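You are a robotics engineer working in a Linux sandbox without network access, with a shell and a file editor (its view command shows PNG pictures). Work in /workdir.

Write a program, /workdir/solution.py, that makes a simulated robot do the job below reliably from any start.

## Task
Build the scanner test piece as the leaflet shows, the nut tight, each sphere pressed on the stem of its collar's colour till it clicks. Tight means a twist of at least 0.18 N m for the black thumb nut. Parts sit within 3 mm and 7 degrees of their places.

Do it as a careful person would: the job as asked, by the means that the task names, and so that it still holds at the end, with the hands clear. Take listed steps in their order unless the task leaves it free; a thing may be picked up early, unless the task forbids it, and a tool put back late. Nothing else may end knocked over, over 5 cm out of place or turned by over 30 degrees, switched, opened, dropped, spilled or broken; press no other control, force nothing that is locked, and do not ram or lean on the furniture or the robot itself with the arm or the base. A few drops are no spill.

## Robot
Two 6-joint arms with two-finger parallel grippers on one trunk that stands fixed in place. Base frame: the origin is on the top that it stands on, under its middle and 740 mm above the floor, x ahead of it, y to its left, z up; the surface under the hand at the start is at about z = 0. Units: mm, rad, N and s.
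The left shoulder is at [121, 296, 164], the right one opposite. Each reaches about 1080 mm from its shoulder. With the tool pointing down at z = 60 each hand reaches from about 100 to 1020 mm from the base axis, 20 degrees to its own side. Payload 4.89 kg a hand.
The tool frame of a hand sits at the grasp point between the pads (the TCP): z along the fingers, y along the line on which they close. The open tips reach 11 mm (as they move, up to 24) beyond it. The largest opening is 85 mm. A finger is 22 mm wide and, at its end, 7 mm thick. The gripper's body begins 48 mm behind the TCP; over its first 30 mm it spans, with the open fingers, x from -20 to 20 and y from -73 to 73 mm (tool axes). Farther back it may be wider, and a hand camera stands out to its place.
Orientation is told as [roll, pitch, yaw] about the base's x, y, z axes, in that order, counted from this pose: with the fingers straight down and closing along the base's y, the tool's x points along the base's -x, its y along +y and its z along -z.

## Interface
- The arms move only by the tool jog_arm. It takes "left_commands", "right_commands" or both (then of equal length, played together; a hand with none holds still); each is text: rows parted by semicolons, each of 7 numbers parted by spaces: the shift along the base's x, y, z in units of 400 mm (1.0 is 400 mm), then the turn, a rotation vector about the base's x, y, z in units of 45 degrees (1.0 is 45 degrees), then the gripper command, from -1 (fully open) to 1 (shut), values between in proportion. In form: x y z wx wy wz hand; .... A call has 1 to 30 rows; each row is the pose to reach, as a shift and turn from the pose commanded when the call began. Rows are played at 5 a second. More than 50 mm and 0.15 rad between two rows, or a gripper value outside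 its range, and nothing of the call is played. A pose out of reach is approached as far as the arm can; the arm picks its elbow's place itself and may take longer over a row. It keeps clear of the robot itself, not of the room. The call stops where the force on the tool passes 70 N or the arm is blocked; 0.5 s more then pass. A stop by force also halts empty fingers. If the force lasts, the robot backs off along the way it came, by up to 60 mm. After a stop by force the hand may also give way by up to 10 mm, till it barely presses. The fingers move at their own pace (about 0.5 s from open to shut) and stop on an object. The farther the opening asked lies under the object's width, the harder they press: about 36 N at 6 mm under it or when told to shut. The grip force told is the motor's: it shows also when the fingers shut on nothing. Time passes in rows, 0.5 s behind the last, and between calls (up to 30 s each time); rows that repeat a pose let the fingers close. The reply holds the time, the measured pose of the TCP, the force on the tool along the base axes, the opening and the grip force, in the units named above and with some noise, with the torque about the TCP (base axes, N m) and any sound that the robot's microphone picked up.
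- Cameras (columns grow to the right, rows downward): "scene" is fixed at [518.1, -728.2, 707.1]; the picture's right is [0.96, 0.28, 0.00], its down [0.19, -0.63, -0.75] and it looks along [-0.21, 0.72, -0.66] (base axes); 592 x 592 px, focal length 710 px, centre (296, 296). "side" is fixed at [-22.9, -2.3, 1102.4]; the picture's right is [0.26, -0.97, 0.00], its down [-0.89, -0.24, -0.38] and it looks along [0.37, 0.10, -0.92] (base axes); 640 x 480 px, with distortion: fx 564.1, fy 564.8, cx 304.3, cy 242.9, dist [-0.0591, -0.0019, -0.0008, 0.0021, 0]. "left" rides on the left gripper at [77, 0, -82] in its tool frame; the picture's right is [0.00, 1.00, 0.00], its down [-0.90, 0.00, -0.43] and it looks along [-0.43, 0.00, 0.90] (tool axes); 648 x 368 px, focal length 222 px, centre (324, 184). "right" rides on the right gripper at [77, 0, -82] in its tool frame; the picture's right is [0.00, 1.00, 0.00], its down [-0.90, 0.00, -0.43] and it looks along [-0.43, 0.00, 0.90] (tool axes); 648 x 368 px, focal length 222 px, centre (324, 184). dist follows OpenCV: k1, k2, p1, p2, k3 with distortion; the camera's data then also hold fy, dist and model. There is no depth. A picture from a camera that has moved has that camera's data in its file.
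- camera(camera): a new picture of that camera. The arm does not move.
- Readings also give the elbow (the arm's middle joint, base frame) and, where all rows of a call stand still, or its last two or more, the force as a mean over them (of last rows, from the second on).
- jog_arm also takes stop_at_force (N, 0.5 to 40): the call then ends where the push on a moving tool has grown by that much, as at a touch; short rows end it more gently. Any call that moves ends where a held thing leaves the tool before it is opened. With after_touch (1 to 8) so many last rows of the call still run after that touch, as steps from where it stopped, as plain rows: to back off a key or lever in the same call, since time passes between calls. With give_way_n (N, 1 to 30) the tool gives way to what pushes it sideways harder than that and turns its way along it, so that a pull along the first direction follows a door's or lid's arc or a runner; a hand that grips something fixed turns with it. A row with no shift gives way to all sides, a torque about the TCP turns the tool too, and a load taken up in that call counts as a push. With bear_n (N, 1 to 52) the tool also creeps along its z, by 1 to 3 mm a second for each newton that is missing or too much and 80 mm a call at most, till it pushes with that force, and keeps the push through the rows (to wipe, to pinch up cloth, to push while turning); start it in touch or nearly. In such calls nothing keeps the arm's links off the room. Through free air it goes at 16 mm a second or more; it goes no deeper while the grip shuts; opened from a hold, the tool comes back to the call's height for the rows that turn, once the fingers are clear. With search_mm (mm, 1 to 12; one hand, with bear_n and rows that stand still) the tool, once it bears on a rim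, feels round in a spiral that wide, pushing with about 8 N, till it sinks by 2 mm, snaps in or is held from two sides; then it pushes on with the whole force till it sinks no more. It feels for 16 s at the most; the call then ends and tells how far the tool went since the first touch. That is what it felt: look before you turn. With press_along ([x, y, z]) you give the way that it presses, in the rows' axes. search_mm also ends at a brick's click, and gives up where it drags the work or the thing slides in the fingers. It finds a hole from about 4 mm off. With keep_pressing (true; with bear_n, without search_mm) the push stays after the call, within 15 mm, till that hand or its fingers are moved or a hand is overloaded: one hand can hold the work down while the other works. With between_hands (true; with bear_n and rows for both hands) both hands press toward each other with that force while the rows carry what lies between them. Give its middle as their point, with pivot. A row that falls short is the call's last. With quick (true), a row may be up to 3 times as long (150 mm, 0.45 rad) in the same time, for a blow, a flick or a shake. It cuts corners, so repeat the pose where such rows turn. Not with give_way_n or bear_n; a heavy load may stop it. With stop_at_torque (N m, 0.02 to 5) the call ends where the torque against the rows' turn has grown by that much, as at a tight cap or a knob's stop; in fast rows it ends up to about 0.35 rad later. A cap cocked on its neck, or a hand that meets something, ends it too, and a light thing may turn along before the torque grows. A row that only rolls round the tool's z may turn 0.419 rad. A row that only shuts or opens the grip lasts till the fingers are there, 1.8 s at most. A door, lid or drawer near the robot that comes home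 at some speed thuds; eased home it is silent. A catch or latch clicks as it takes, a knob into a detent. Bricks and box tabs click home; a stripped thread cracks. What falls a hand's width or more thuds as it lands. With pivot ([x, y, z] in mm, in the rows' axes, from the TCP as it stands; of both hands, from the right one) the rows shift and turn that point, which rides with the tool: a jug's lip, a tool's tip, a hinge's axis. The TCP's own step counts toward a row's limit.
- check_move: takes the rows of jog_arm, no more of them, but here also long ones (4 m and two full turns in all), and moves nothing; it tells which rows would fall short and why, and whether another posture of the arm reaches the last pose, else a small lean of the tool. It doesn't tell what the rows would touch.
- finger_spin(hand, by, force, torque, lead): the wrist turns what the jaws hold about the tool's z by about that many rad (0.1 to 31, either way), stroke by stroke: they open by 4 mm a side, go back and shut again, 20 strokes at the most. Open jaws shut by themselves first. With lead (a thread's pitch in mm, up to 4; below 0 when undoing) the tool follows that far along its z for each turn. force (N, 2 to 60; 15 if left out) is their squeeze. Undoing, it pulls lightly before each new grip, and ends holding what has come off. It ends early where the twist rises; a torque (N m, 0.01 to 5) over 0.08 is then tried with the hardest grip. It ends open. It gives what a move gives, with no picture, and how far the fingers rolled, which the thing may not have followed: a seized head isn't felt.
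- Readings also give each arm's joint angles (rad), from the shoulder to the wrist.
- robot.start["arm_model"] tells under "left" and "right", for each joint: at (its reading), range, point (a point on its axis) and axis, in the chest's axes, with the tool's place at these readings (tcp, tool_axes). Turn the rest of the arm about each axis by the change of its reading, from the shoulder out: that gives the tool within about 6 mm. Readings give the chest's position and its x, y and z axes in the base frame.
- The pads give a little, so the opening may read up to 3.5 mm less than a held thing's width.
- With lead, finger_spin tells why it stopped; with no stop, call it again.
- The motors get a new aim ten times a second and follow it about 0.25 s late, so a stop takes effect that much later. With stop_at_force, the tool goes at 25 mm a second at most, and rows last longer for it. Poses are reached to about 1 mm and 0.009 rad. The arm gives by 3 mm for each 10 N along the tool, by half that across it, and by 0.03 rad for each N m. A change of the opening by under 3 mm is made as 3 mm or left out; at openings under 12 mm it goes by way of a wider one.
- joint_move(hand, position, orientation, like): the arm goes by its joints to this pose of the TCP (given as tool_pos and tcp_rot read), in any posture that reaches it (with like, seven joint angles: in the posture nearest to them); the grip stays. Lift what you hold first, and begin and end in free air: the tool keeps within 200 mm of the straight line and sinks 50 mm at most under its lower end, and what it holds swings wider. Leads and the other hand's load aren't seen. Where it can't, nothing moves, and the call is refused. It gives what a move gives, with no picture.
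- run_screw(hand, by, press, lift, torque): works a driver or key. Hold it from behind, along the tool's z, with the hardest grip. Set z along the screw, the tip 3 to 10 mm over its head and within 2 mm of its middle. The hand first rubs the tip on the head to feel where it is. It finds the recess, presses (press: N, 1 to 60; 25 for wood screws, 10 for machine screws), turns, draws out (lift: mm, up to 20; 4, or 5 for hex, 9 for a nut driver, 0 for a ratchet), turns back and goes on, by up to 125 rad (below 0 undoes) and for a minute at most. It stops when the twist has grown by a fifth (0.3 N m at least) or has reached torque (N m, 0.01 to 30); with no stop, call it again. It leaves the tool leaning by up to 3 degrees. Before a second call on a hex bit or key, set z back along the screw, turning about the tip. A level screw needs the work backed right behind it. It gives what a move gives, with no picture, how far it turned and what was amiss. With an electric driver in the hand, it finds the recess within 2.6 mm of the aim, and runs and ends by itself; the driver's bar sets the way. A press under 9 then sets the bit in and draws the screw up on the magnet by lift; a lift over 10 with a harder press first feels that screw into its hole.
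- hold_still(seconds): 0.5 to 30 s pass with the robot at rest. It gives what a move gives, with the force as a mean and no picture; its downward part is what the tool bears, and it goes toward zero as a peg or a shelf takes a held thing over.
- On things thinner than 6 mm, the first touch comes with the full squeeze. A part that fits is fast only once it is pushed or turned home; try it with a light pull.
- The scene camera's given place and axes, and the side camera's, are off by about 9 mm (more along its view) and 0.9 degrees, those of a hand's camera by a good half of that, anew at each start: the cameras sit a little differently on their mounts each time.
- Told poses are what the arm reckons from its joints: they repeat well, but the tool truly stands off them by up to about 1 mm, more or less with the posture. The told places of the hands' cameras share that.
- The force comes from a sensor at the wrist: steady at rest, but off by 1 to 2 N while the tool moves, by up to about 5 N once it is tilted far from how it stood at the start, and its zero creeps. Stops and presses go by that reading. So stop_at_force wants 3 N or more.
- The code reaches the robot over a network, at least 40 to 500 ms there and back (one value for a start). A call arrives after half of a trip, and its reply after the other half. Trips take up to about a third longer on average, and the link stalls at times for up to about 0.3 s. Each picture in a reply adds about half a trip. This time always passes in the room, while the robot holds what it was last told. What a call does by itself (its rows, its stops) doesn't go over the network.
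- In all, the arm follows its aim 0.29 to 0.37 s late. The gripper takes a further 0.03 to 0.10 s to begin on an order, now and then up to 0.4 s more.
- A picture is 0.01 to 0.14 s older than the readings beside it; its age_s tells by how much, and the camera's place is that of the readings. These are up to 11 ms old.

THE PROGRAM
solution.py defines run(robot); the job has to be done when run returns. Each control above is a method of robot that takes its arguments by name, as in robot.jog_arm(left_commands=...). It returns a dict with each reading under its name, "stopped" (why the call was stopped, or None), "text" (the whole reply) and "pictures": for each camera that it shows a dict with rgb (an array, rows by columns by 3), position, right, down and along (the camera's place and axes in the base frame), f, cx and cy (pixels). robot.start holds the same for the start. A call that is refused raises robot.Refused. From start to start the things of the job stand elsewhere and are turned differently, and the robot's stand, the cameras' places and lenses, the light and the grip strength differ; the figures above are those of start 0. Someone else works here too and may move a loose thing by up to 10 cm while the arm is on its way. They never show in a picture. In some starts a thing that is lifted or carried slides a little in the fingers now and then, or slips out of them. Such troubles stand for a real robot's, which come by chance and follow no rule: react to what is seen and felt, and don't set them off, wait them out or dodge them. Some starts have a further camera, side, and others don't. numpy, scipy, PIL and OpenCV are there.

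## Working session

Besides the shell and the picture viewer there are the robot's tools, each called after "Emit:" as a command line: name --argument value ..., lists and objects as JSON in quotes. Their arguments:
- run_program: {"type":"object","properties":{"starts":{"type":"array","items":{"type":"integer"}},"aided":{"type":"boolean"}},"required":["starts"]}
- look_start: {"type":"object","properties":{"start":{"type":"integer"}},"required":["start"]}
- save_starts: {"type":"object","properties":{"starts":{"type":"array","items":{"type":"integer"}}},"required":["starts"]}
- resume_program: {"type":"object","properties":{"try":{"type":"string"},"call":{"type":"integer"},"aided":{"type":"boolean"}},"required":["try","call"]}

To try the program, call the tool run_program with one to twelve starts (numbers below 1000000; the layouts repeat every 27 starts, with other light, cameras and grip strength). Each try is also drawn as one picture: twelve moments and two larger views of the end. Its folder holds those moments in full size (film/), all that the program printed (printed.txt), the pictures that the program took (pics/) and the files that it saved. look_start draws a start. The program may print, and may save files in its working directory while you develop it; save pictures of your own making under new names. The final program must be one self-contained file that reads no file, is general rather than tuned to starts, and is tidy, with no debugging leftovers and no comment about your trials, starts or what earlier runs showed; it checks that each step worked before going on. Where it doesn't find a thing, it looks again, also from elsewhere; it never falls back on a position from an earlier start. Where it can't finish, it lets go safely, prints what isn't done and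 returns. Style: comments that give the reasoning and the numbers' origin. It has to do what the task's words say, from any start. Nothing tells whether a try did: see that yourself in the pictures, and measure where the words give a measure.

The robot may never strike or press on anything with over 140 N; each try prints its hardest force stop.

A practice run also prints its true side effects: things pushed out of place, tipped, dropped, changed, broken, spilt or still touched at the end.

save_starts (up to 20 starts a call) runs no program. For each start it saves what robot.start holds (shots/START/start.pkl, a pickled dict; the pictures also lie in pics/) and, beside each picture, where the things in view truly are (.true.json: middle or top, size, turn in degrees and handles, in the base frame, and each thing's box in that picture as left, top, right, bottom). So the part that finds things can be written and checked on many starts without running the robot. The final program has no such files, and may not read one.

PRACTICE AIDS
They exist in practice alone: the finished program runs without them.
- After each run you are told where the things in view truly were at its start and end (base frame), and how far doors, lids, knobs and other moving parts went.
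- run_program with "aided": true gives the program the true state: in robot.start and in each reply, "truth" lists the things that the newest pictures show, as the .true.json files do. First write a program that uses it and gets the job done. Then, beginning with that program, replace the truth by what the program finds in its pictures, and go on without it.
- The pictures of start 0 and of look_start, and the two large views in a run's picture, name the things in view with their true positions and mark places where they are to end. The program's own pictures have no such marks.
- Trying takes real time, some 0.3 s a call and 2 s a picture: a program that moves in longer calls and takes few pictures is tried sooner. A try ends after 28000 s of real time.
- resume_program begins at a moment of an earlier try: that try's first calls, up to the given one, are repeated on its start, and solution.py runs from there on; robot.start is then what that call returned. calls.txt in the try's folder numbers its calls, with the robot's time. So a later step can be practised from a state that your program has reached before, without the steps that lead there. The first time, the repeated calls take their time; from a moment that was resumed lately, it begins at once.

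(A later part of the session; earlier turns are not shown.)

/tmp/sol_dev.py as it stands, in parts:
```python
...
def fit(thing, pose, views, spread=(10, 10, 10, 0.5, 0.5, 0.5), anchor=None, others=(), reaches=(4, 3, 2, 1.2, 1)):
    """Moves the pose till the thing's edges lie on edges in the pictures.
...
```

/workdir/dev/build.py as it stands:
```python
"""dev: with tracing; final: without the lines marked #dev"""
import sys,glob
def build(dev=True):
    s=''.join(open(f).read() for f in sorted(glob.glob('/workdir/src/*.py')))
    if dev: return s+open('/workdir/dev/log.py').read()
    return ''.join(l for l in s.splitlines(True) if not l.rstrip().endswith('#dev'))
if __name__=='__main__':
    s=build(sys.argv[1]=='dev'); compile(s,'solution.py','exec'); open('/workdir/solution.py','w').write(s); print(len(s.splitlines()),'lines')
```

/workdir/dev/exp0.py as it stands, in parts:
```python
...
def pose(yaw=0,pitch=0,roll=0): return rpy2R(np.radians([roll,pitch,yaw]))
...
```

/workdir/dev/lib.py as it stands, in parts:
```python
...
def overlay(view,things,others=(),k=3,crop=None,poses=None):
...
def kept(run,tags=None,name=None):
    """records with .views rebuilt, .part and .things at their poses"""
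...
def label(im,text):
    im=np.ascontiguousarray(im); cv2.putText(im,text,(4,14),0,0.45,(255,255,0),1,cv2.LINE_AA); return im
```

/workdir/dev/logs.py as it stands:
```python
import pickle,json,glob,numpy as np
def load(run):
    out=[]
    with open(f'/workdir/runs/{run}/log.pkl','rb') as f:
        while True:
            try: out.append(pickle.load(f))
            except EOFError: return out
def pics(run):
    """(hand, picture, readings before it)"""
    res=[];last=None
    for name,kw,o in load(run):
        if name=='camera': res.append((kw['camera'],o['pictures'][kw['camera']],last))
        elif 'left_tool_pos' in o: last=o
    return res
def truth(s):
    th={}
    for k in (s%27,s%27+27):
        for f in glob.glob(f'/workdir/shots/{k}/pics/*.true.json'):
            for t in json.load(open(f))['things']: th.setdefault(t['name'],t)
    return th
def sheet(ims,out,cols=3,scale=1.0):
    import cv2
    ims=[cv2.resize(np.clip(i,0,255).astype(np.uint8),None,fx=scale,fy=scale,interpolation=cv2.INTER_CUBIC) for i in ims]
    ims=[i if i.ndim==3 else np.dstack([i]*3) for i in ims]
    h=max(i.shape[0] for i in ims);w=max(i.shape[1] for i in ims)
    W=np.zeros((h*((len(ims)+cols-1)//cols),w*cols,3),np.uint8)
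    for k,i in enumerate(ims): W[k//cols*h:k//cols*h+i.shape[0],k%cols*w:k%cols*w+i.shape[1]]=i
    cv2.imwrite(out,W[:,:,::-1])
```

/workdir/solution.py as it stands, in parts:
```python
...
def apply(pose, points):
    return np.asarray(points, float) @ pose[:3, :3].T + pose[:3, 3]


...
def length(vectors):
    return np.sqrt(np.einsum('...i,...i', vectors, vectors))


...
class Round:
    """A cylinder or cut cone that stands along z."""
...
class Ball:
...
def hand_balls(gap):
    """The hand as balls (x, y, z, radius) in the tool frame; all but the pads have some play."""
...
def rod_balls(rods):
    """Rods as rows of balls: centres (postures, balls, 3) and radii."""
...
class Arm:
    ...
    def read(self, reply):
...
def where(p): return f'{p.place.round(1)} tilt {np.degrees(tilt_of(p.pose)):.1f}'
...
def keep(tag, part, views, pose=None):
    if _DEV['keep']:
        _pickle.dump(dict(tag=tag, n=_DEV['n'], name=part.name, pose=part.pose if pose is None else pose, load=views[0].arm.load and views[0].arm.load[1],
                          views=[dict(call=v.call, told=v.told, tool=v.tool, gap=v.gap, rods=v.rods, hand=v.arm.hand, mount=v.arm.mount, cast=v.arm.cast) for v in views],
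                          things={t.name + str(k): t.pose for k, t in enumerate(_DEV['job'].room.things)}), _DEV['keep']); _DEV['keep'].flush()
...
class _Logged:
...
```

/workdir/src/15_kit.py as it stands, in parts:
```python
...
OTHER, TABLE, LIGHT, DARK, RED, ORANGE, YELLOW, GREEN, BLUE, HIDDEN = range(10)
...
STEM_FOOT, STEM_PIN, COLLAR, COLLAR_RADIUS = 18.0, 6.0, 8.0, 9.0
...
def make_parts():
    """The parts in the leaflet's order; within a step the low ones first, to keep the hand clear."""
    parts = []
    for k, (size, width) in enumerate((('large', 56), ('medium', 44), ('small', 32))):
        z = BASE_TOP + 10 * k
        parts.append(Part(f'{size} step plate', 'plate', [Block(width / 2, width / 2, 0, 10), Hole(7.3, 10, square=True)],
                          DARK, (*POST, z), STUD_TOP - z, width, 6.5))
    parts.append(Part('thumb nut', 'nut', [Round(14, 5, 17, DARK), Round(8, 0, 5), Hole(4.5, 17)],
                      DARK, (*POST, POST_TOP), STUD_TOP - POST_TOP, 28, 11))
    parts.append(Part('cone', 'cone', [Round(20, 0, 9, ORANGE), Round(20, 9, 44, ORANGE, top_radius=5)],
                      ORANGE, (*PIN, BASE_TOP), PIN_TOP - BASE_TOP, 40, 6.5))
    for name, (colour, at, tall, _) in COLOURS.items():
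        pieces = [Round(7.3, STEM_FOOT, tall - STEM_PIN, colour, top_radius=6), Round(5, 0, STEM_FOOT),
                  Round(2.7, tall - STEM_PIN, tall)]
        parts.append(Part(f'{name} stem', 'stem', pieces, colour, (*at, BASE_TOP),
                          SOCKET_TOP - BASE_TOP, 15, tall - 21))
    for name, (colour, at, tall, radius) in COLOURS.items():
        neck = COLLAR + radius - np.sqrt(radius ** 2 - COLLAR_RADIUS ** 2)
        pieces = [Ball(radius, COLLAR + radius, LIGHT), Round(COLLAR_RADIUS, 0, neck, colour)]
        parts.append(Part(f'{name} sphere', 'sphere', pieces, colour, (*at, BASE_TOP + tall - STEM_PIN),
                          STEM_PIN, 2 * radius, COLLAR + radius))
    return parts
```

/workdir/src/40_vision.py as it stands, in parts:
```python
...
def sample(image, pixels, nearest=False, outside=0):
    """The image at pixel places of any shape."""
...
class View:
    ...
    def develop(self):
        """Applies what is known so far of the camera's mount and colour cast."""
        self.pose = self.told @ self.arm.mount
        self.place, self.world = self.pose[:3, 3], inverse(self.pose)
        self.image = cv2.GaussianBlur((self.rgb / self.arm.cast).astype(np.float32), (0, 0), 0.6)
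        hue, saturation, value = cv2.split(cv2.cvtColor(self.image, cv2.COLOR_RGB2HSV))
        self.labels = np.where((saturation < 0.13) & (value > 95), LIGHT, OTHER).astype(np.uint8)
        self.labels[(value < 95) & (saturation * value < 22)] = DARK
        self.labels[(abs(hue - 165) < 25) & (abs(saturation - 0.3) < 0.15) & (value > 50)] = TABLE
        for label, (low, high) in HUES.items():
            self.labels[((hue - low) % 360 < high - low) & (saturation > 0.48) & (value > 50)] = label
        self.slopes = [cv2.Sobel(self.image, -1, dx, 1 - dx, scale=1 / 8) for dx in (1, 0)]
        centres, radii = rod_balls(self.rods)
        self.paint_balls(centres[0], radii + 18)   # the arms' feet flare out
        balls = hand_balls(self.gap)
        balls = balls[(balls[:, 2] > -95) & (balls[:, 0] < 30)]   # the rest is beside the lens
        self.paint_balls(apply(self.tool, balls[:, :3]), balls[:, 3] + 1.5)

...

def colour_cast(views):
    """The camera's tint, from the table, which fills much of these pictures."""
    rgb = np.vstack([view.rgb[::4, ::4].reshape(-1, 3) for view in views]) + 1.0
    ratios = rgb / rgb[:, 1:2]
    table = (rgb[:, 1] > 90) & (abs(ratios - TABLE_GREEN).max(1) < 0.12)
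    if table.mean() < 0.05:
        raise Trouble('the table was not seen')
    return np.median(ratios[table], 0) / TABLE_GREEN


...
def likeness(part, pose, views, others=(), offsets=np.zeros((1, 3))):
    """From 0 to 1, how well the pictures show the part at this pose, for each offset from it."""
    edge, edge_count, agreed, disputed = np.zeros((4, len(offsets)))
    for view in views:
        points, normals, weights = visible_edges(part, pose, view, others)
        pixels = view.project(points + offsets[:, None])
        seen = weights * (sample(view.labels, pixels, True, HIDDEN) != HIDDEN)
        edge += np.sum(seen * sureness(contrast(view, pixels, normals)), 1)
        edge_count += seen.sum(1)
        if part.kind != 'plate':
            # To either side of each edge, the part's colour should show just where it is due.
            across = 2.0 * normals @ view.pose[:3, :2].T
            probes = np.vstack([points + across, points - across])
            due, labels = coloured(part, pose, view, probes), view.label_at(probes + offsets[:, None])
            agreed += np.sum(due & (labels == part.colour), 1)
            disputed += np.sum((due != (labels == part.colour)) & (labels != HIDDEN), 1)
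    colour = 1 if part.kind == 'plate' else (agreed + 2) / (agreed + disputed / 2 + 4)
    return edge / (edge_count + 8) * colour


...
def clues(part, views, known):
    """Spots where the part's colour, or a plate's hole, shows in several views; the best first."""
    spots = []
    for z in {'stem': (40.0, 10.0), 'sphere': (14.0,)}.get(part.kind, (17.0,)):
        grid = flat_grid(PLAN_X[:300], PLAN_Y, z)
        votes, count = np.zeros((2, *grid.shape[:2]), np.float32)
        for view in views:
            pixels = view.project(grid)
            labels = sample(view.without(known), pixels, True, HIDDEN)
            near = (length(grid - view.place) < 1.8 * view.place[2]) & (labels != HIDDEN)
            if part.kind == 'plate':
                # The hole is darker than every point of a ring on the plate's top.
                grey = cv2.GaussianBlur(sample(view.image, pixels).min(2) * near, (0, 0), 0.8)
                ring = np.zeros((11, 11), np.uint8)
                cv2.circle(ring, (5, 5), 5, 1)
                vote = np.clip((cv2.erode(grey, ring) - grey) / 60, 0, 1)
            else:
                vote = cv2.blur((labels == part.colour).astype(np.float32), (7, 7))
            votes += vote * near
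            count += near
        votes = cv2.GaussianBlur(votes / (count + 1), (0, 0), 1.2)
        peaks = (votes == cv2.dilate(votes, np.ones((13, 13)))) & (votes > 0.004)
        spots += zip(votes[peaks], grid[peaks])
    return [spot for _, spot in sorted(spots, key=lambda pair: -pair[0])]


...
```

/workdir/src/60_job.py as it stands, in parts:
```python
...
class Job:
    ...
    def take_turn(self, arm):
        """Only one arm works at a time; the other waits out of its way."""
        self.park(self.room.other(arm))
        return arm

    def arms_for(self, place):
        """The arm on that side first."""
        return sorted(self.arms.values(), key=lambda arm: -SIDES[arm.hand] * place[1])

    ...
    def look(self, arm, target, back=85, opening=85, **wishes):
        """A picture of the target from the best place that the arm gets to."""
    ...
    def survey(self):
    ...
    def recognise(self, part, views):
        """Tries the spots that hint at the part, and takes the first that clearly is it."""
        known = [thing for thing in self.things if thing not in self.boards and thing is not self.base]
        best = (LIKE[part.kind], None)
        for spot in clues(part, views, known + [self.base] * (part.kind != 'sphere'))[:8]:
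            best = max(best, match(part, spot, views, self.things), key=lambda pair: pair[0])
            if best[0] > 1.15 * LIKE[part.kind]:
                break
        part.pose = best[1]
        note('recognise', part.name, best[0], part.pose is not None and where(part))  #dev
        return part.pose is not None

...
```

View /workdir/v/a.png

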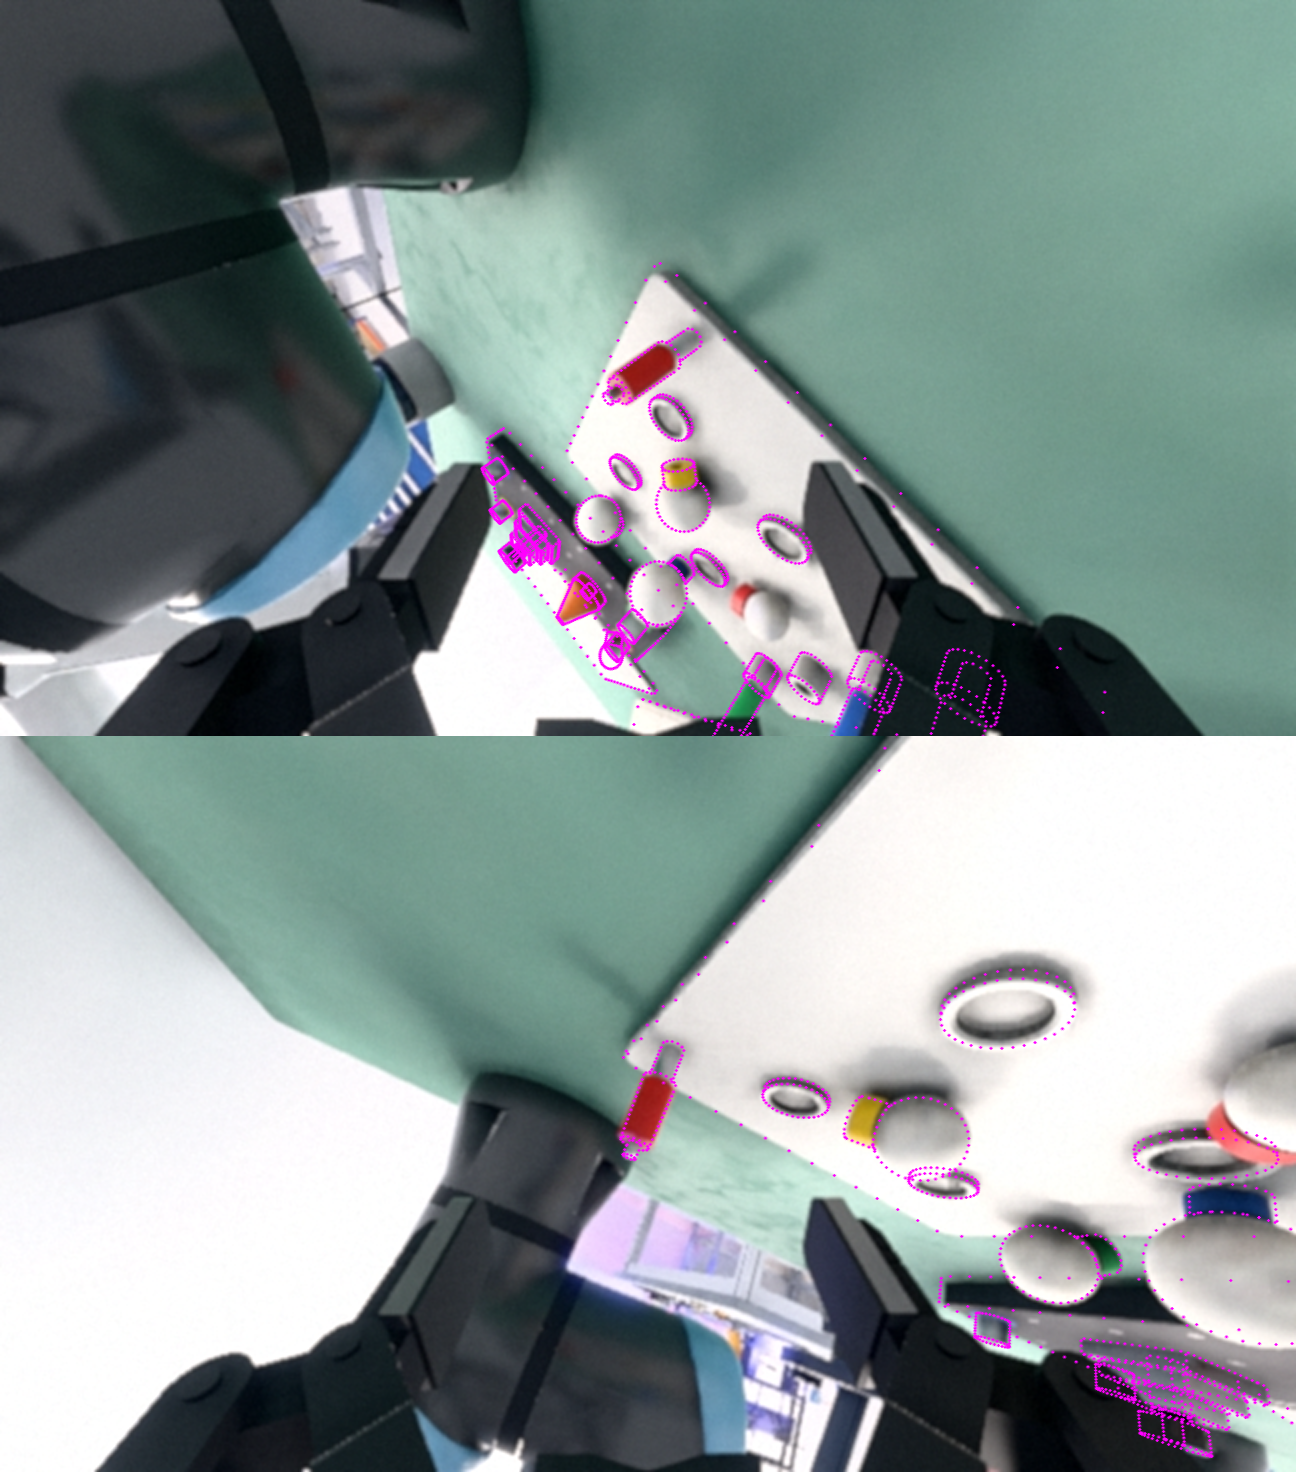

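```bash
cd /workdir; python3 - <<'E'
p='/workdir/src/40_vision.py'; s=open(p).read()
old=s[s.index("        centres, radii = rod_balls(self.rods)"):s.index("def colour_cast")]
new='''        # How far the camera sees at each pixel before the robot itself is in the way.
        centres, radii = rod_balls(self.rods)
        hand = hand_balls(self.gap)
        hand = hand[(hand[:, 2] > -95) & (hand[:, 0] < 30)]   # the rest is beside the lens
        centres = np.vstack([centres[0], apply(self.tool, hand[:, :3])])
        radii = np.r_[radii + 18, hand[:, 3] + 1]   # the arms' feet flare out
        ranges, shell = length(centres - self.place), Ball(1.08, 0).skin()   # a hull as large as the unit ball
        self.sight = np.full(self.labels.shape, 1e4, np.float32)
        for k in np.argsort(-ranges):
            self.paint(self.sight, centres[k] + radii[k] * shell, ranges[k])

    def project(self, points):
        local = apply(self.world, points)
        ahead = local[..., 2:]
        return np.where(ahead > 5, self.focal * local[..., :2] / np.maximum(ahead, 5) + self.centre, -9999.0)

    def paint(self, image, points, value):
        """Fills the convex hull of the points."""
        pixels = self.project(points)
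        pixels = pixels[pixels[:, 0] > -9999]
        if len(pixels) > 2:
            cv2.fillConvexPoly(image, cv2.convexHull(np.rint(pixels).astype(np.int32)), value)

    def without(self, things, grow=2.0):
        """The labels with these things blanked out."""
        labels = self.labels.copy()
        for thing in things:
            for piece in thing.pieces:
                skin = piece.skin()
                self.paint(labels, apply(thing.pose, skin + grow * np.sign(np.round(skin - piece.middle, 3))), HIDDEN)
        return labels

    def label_at(self, points, labels=None):
        pixels = self.project(points)
        found = sample(self.labels if labels is None else labels, pixels, True, HIDDEN)
        return np.where(length(points - self.place) > sample(self.sight, pixels, True), HIDDEN, found)


'''
s=s.replace(old,new)
s=s.replace("seen = weights * (sample(view.labels, pixels, True, HIDDEN) != HIDDEN)","seen = weights * (view.label_at(points + offsets[:, None]) != HIDDEN)")
s=s.replace("labels = sample(view.without(known), pixels, True, HIDDEN)","labels = view.label_at(grid, view.without(known))")
open(p,'w').write(s)
p='/workdir/src/60_job.py'; s=open(p).read()
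s=s.replace("""        known = [thing for thing in self.things if thing not in self.boards and thing is not self.base]
""","""        known = [thing for thing in self.things if thing not in self.boards]
""").replace("known + [self.base] * (part.kind != 'sphere')","known")
open(p,'w').write(s)
p='/workdir/src/15_kit.py'; s=open(p).read()
s=s.replace("[Round(20, 0, 9, ORANGE), Round(20, 9, 44, ORANGE, top_radius=5)]","[Round(20, 0, 12, ORANGE), Round(20, 12, 44, ORANGE, top_radius=4)]")
s=s.replace("Round(7.3, STEM_FOOT, tall - STEM_PIN, colour, top_radius=6)","Round(7.5, STEM_FOOT, tall - STEM_PIN, colour)")
open(p,'w').write(s)
E
cat > dev/close_exp.py <<'E'


def run(robot):
    job = Job(_Logged(robot)); job.survey()
    for part in job.parts:
        arm, views = job.take_turn(job.arms_for(part.place)[0]), []
        try:
            for k in range(4):
                views.append(job.look(arm, part.place, back=45 + (part.reach if part.kind == 'stem' else 15), earlier=views, axis=part.pose[:3, 2] if k else None, skip=(part,)))
        except Trouble as t: print(part.name, t)
        if views: keep('inspect', part, views)
E
python3 dev/build.py dev; cat dev/close_exp.py >> solution.py
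```

```text
1542 lines
```

Emit:
run_program --starts '[2,5,26]'

```text
start 2: the program ran to its end; ended at 310 s after 147 calls; force stops 0; side effects: none; picture: runs/012_start2/film.png
truly, at the start (base frame, mm): test piece base middle [292.0, 9.0, 35.0], turned -144.0 degrees; red stem middle [478.0, 415.0, 27.0], turned -104.0 degrees; yellow stem middle [449.0, 371.0, 44.0], turned -90.0 degrees; green stem middle [449.0, 209.0, 53.0], turned -90.0 degrees; blue stem middle [449.0, 317.0, 62.0], turned -90.0 degrees; large step plate middle [444.0, -229.0, 13.0], turned 48.0 degrees; medium step plate middle [453.0, -380.0, 13.0], turned 129.0 degrees; small step plate middle [360.0, -364.0, 13.0], turned 129.0 degrees; gauge cone middle [273.0, -282.0, 30.0], turned 37.0 degrees; red collar sphere middle [486.0, 265.0, 20.0], turned -138.0 degrees; yellow collar sphere middle [350.0, 180.0, 22.0], turned -174.0 degrees; green collar sphere middle [303.0, 422.0, 16.0], turned 84.0 degrees; blue collar sphere middle [303.0, 284.0, 32.0], turned 27.0 degrees; black thumb nut middle [227.0, -197.0, 12.0], turned 157.0 degrees; test piece leaflet middle [607.0, 3.0, 133.0], turned -90.0 degrees; gauge parts board middle [364.0, -270.0, 4.0], turned -90.0 degrees
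truly, at the end (base frame, mm): test piece base middle [292.0, 9.0, 35.0], turned -144.0 degrees; red stem middle [478.0, 415.0, 27.0], turned -104.0 degrees; yellow stem middle [449.0, 371.0, 44.0], turned -90.0 degrees; green stem middle [449.0, 209.0, 53.0], turned -90.0 degrees; blue stem middle [449.0, 317.0, 62.0], turned -90.0 degrees; large step plate middle [444.0, -229.0, 13.0], turned 48.0 degrees; medium step plate middle [453.0, -380.0, 13.0], turned 129.0 degrees; small step plate middle [360.0, -364.0, 13.0], turned 129.0 degrees; gauge cone middle [293.0, -243.0, 30.0], turned 18.0 degrees; red collar sphere middle [486.0, 265.0, 20.0], turned -138.0 degrees; yellow collar sphere middle [350.0, 180.0, 22.0], turned -174.0 degrees; green collar sphere middle [303.0, 422.0, 16.0], turned 84.0 degrees; blue collar sphere middle [303.0, 284.0, 32.0], turned 27.0 degrees; black thumb nut middle [227.0, -197.0, 12.0], turned 157.0 degrees; sphere parts board middle [364.0, 290.0, 12.0], turned -90.0 degrees; gauge parts board middle [364.0, -270.0, 4.0], turned -90.0 degrees

start 5: the program crashed; ended at 124 s after 43 calls; force stops 0; side effects: none; picture: runs/012_start5/film.png
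truly, at the start (base frame, mm): test piece base middle [279.0, 6.0, 35.0], turned -8.0 degrees; red stem middle [220.0, 419.0, 7.0], turned 21.0 degrees; yellow stem middle [437.0, 364.0, 44.0], turned -87.0 degrees; green stem middle [444.0, 202.0, 53.0], turned -87.0 degrees; blue stem middle [440.0, 310.0, 62.0], turned -87.0 degrees; large step plate middle [504.0, -272.0, 10.0], turned -142.0 degrees; medium step plate middle [246.0, -397.0, 9.0], turned 100.0 degrees; small step plate middle [338.0, -141.0, 11.0], turned -76.0 degrees; gauge cone middle [294.0, -236.0, 30.0], turned 25.0 degrees; red collar sphere middle [408.0, 205.0, 20.0], turned 105.0 degrees; yellow collar sphere middle [339.0, 212.0, 22.0], turned -44.0 degrees; green collar sphere middle [245.0, 157.0, 23.0], turned -71.0 degrees; blue collar sphere middle [389.0, 319.0, 32.0], turned 18.0 degrees; black thumb nut middle [485.0, -365.0, 13.0], turned 151.0 degrees; test piece leaflet middle [608.0, 99.0, 133.0], turned -91.0 degrees; gauge parts board middle [355.0, -263.0, 4.0], turned -94.0 degrees
truly, at the end (base frame, mm): test piece base middle [279.0, 6.0, 35.0], turned -8.0 degrees; red stem middle [220.0, 419.0, 7.0], turned 21.0 degrees; yellow stem middle [437.0, 364.0, 44.0], turned -87.0 degrees; green stem middle [444.0, 202.0, 53.0], turned -87.0 degrees; blue stem middle [440.0, 310.0, 62.0], turned -87.0 degrees; large step plate middle [504.0, -272.0, 10.0], turned -142.0 degrees; medium step plate middle [246.0, -397.0, 9.0], turned 100.0 degrees; small step plate middle [338.0, -141.0, 11.0], turned -76.0 degrees; gauge cone middle [294.0, -236.0, 30.0], turned 25.0 degrees; red collar sphere middle [408.0, 205.0, 20.0], turned 105.0 degrees; yellow collar sphere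 middle [339.0, 212.0, 22.0], turned -44.0 degrees; green collar sphere middle [245.0, 157.0, 23.0], turned -71.0 degrees; blue collar sphere middle [389.0, 319.0, 32.0], turned 18.0 degrees; black thumb nut middle [485.0, -365.0, 13.0], turned 151.0 degrees; sphere parts board middle [356.0, 279.0, 12.0], turned -87.0 degrees; gauge parts board middle [355.0, -263.0, 4.0], turned -94.0 degrees
Traceback (most recent call last):
  File "solution.py", line 1546, in run
    job = Job(_Logged(robot)); job.survey()
                               ~~~~~~~~~~^^
  File "solution.py", line 1304, in survey
    self.search(part, np.array([300, 300 if part.kind in ('stem', 'sphere') else -300, 0]), views)
    ~~~~~~~~~~~^^^^^^^^^^^^^^^^^^^^^^^^^^^^^^^^^^^^^^^^^^^^^^^^^^^^^^^^^^^^^^^^^^^^^^^^^^^^^^^^^^^
  File "solution.py", line 1333, in search
    raise Trouble(f'the {part.name} was not found')
<run_path>.Trouble: the thumb nut was not found

start 26: the program ran to its end; ended at 310 s after 154 calls; force stops 0; side effects: none; picture: runs/012_start26/film.png
truly, at the start (base frame, mm): test piece base middle [337.0, -5.0, 35.0], turned 3.0 degrees; red stem middle [196.0, 346.0, 8.0], turned 81.0 degrees; yellow stem middle [452.0, 369.0, 44.0], turned -94.0 degrees; green stem middle [442.0, 207.0, 53.0], turned -94.0 degrees; blue stem middle [449.0, 315.0, 62.0], turned -94.0 degrees; large step plate middle [234.0, -263.0, 13.0], turned -172.0 degrees; medium step plate middle [432.0, -245.0, 13.0], turned 2.0 degrees; small step plate middle [343.0, -191.0, 13.0], turned 2.0 degrees; gauge cone middle [426.0, -359.0, 30.0], turned -84.0 degrees; red collar sphere middle [458.0, 99.0, 12.0], turned -85.0 degrees; yellow collar sphere middle [300.0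, 293.0, 22.0], turned 32.0 degrees; green collar sphere middle [485.0, 269.0, 24.0], turned -93.0 degrees; blue collar sphere middle [314.0, 207.0, 32.0], turned 179.0 degrees; black thumb nut middle [373.0, -341.0, 17.0], turned -82.0 degrees; test piece leaflet middle [619.0, -12.0, 133.0], turned -92.0 degrees; gauge parts board middle [359.0, -276.0, 4.0], turned -86.0 degrees
truly, at the end (base frame, mm): test piece base middle [337.0, -5.0, 35.0], turned 3.0 degrees; red stem middle [196.0, 346.0, 8.0], turned 81.0 degrees; yellow stem middle [452.0, 369.0, 44.0], turned -94.0 degrees; green stem middle [442.0, 207.0, 53.0], turned -94.0 degrees; blue stem middle [449.0, 315.0, 62.0], turned -94.0 degrees; large step plate middle [234.0, -263.0, 13.0], turned -172.0 degrees; medium step plate middle [432.0, -245.0, 13.0], turned 2.0 degrees; small step plate middle [343.0, -191.0, 13.0], turned 2.0 degrees; gauge cone middle [426.0, -359.0, 30.0], turned -84.0 degrees; red collar sphere middle [458.0, 99.0, 12.0], turned -85.0 degrees; yellow collar sphere middle [300.0, 293.0, 22.0], turned 32.0 degrees; green collar sphere middle [485.0, 269.0, 24.0], turned -93.0 degrees; blue collar sphere middle [314.0, 207.0, 32.0], turned 179.0 degrees; black thumb nut middle [373.0, -341.0, 17.0], turned -82.0 degrees; sphere parts board middle [362.0, 293.0, 12.0], turned -94.0 degrees; gauge parts board middle [359.0, -276.0, 4.0], turned -86.0 degrees
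```

```bash
cd /workdir; grep -h recognise runs/012_start5/trace.txt | cut -c1-100 | uniq | head -24;  grep -h recognise runs/012_start26/trace.txt | cut -c1-100 | tail -7; cat > dev/t9.py <<'E'
from lib import *
R=kept('012_start2')+kept('012_start26')
ims=[]
for r in R:
    if r.part.kind in sys.argv[1].split(',') :
        r.part.pose=fit(r.part,r.part.pose,r.views,others=r.things)
        ims+=[label(overlay(v,[r.part],r.things,k=5,crop=190),f'{r.run[3:]} {r.n}') for v in r.views]
sheet(ims[:int(sys.argv[2])],'/workdir/v/a.png',cols=4)
E
python3 dev/t9.py sphere 16
```

```text
30 51s recognise large step plate 0.71 [ 503.2 -271.9   10.5] tilt 7.3
30 51s recognise medium step plate 0.79 [ 245.8 -397.1    8.8] tilt 9.1
30 51s recognise small step plate 0.72 [ 338.8 -140.8    9.9] tilt 15.9
30 51s recognise thumb nut 0.52 False
30 51s recognise cone 0.75 [ 293.5 -236.1   30.6] tilt 0.5
30 51s recognise red stem 0.48 [220.4 419.    6. ] tilt 94.7
30 51s recognise yellow stem 0.59 [436.8 364.2  44.6] tilt 1.5
30 51s recognise green stem 0.58 [444.1 201.6  53.9] tilt 1.2
30 51s recognise blue stem 0.62 [439.5 310.2  62.3] tilt 0.5
30 51s recognise red sphere 0.65 [407.6 205.4  19.8] tilt 79.9
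30 51s recognise yellow sphere 0.6 [339.5 212.1  21. ] tilt 75.1
30 51s recognise green sphere 0.56 [244.8 157.4  22.6] tilt 33.8
30 51s recognise blue sphere 0.44 [389.5 318.7  31.8] tilt 1.3
32 82s recognise thumb nut 0.52 False
34 89s recognise thumb nut 0.52 False
36 97s recognise thumb nut 0.52 False
39 107s recognise thumb nut 0.52 False
41 115s recognise thumb nut 0.52 False
43 124s recognise thumb nut 0.52 False
30 50s recognise red sphere 0.66 [457.2  98.8  12.5] tilt 70.1
30 50s recognise yellow sphere 0.57 [300.3 292.9  21.4] tilt 73.4
30 50s recognise green sphere 0.48 [485.4 269.   24.1] tilt 67.8
30 50s recognise blue sphere 0.27 False
33 78s recognise blue sphere 0.27 False
35 85s recognise blue sphere 0.27 False
38 93s recognise blue sphere 0.3 [315.6 208.4  32.3] tilt 37.5
```

View /workdir/v/a.png

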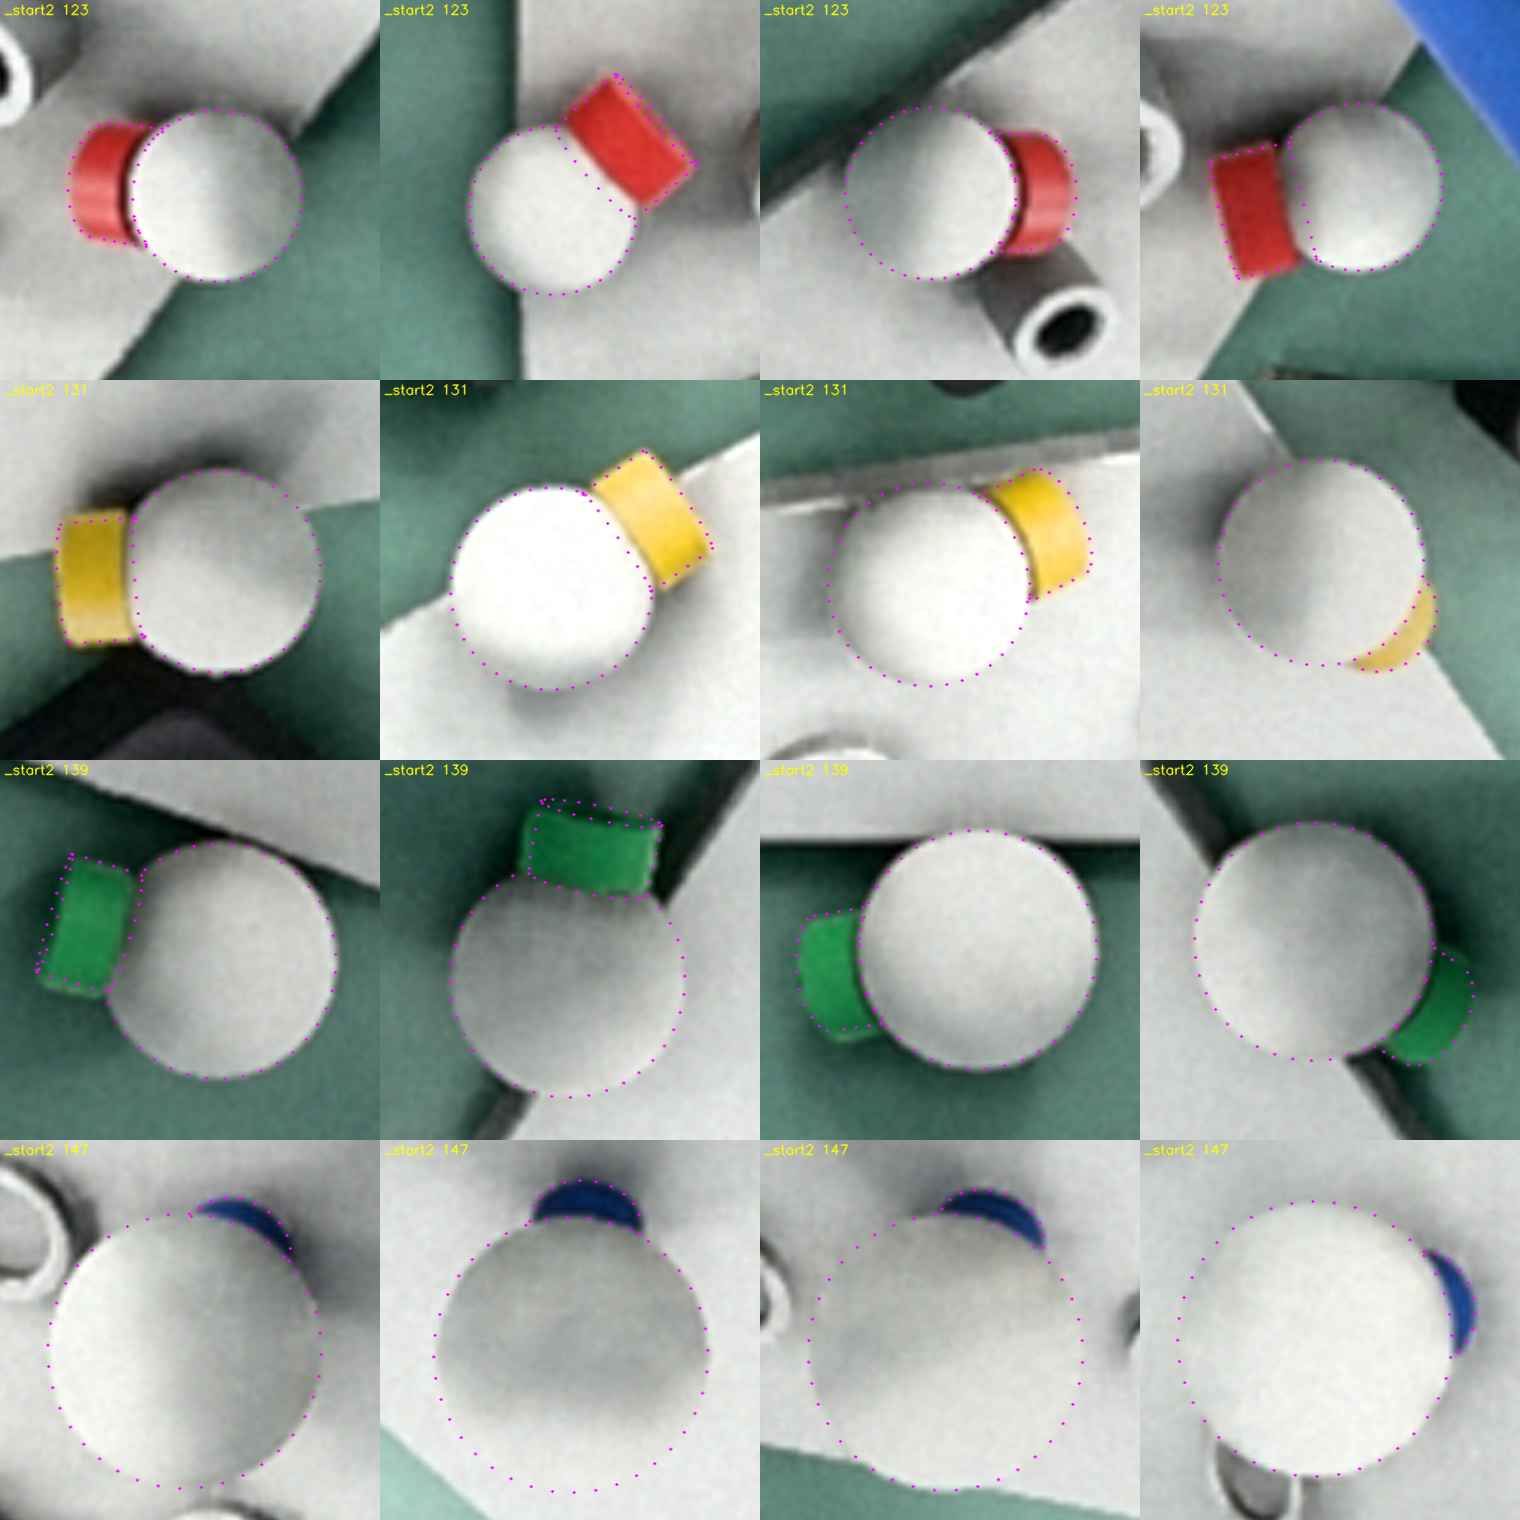

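```bash
cd /workdir; cat > dev/t9.py <<'E'
from lib import *
ims=[]
for run,name in (('012_start2','red stem'),('012_start26','red stem'),('012_start2','nut'),('012_start26','nut')):
    r=kept(run,None,name)[0]
    r.part.pose=fit(r.part,r.part.pose,r.views,others=r.things)
    ims+=[label(overlay(v,[r.part],r.things,k=5 if 'stem' in name else 7,crop=200),f'{r.run[3:]} {r.n}') for v in r.views]
sheet(ims,'/workdir/v/a.png',cols=4)
E
python3 dev/t9.py
```

```text
(no output)
```

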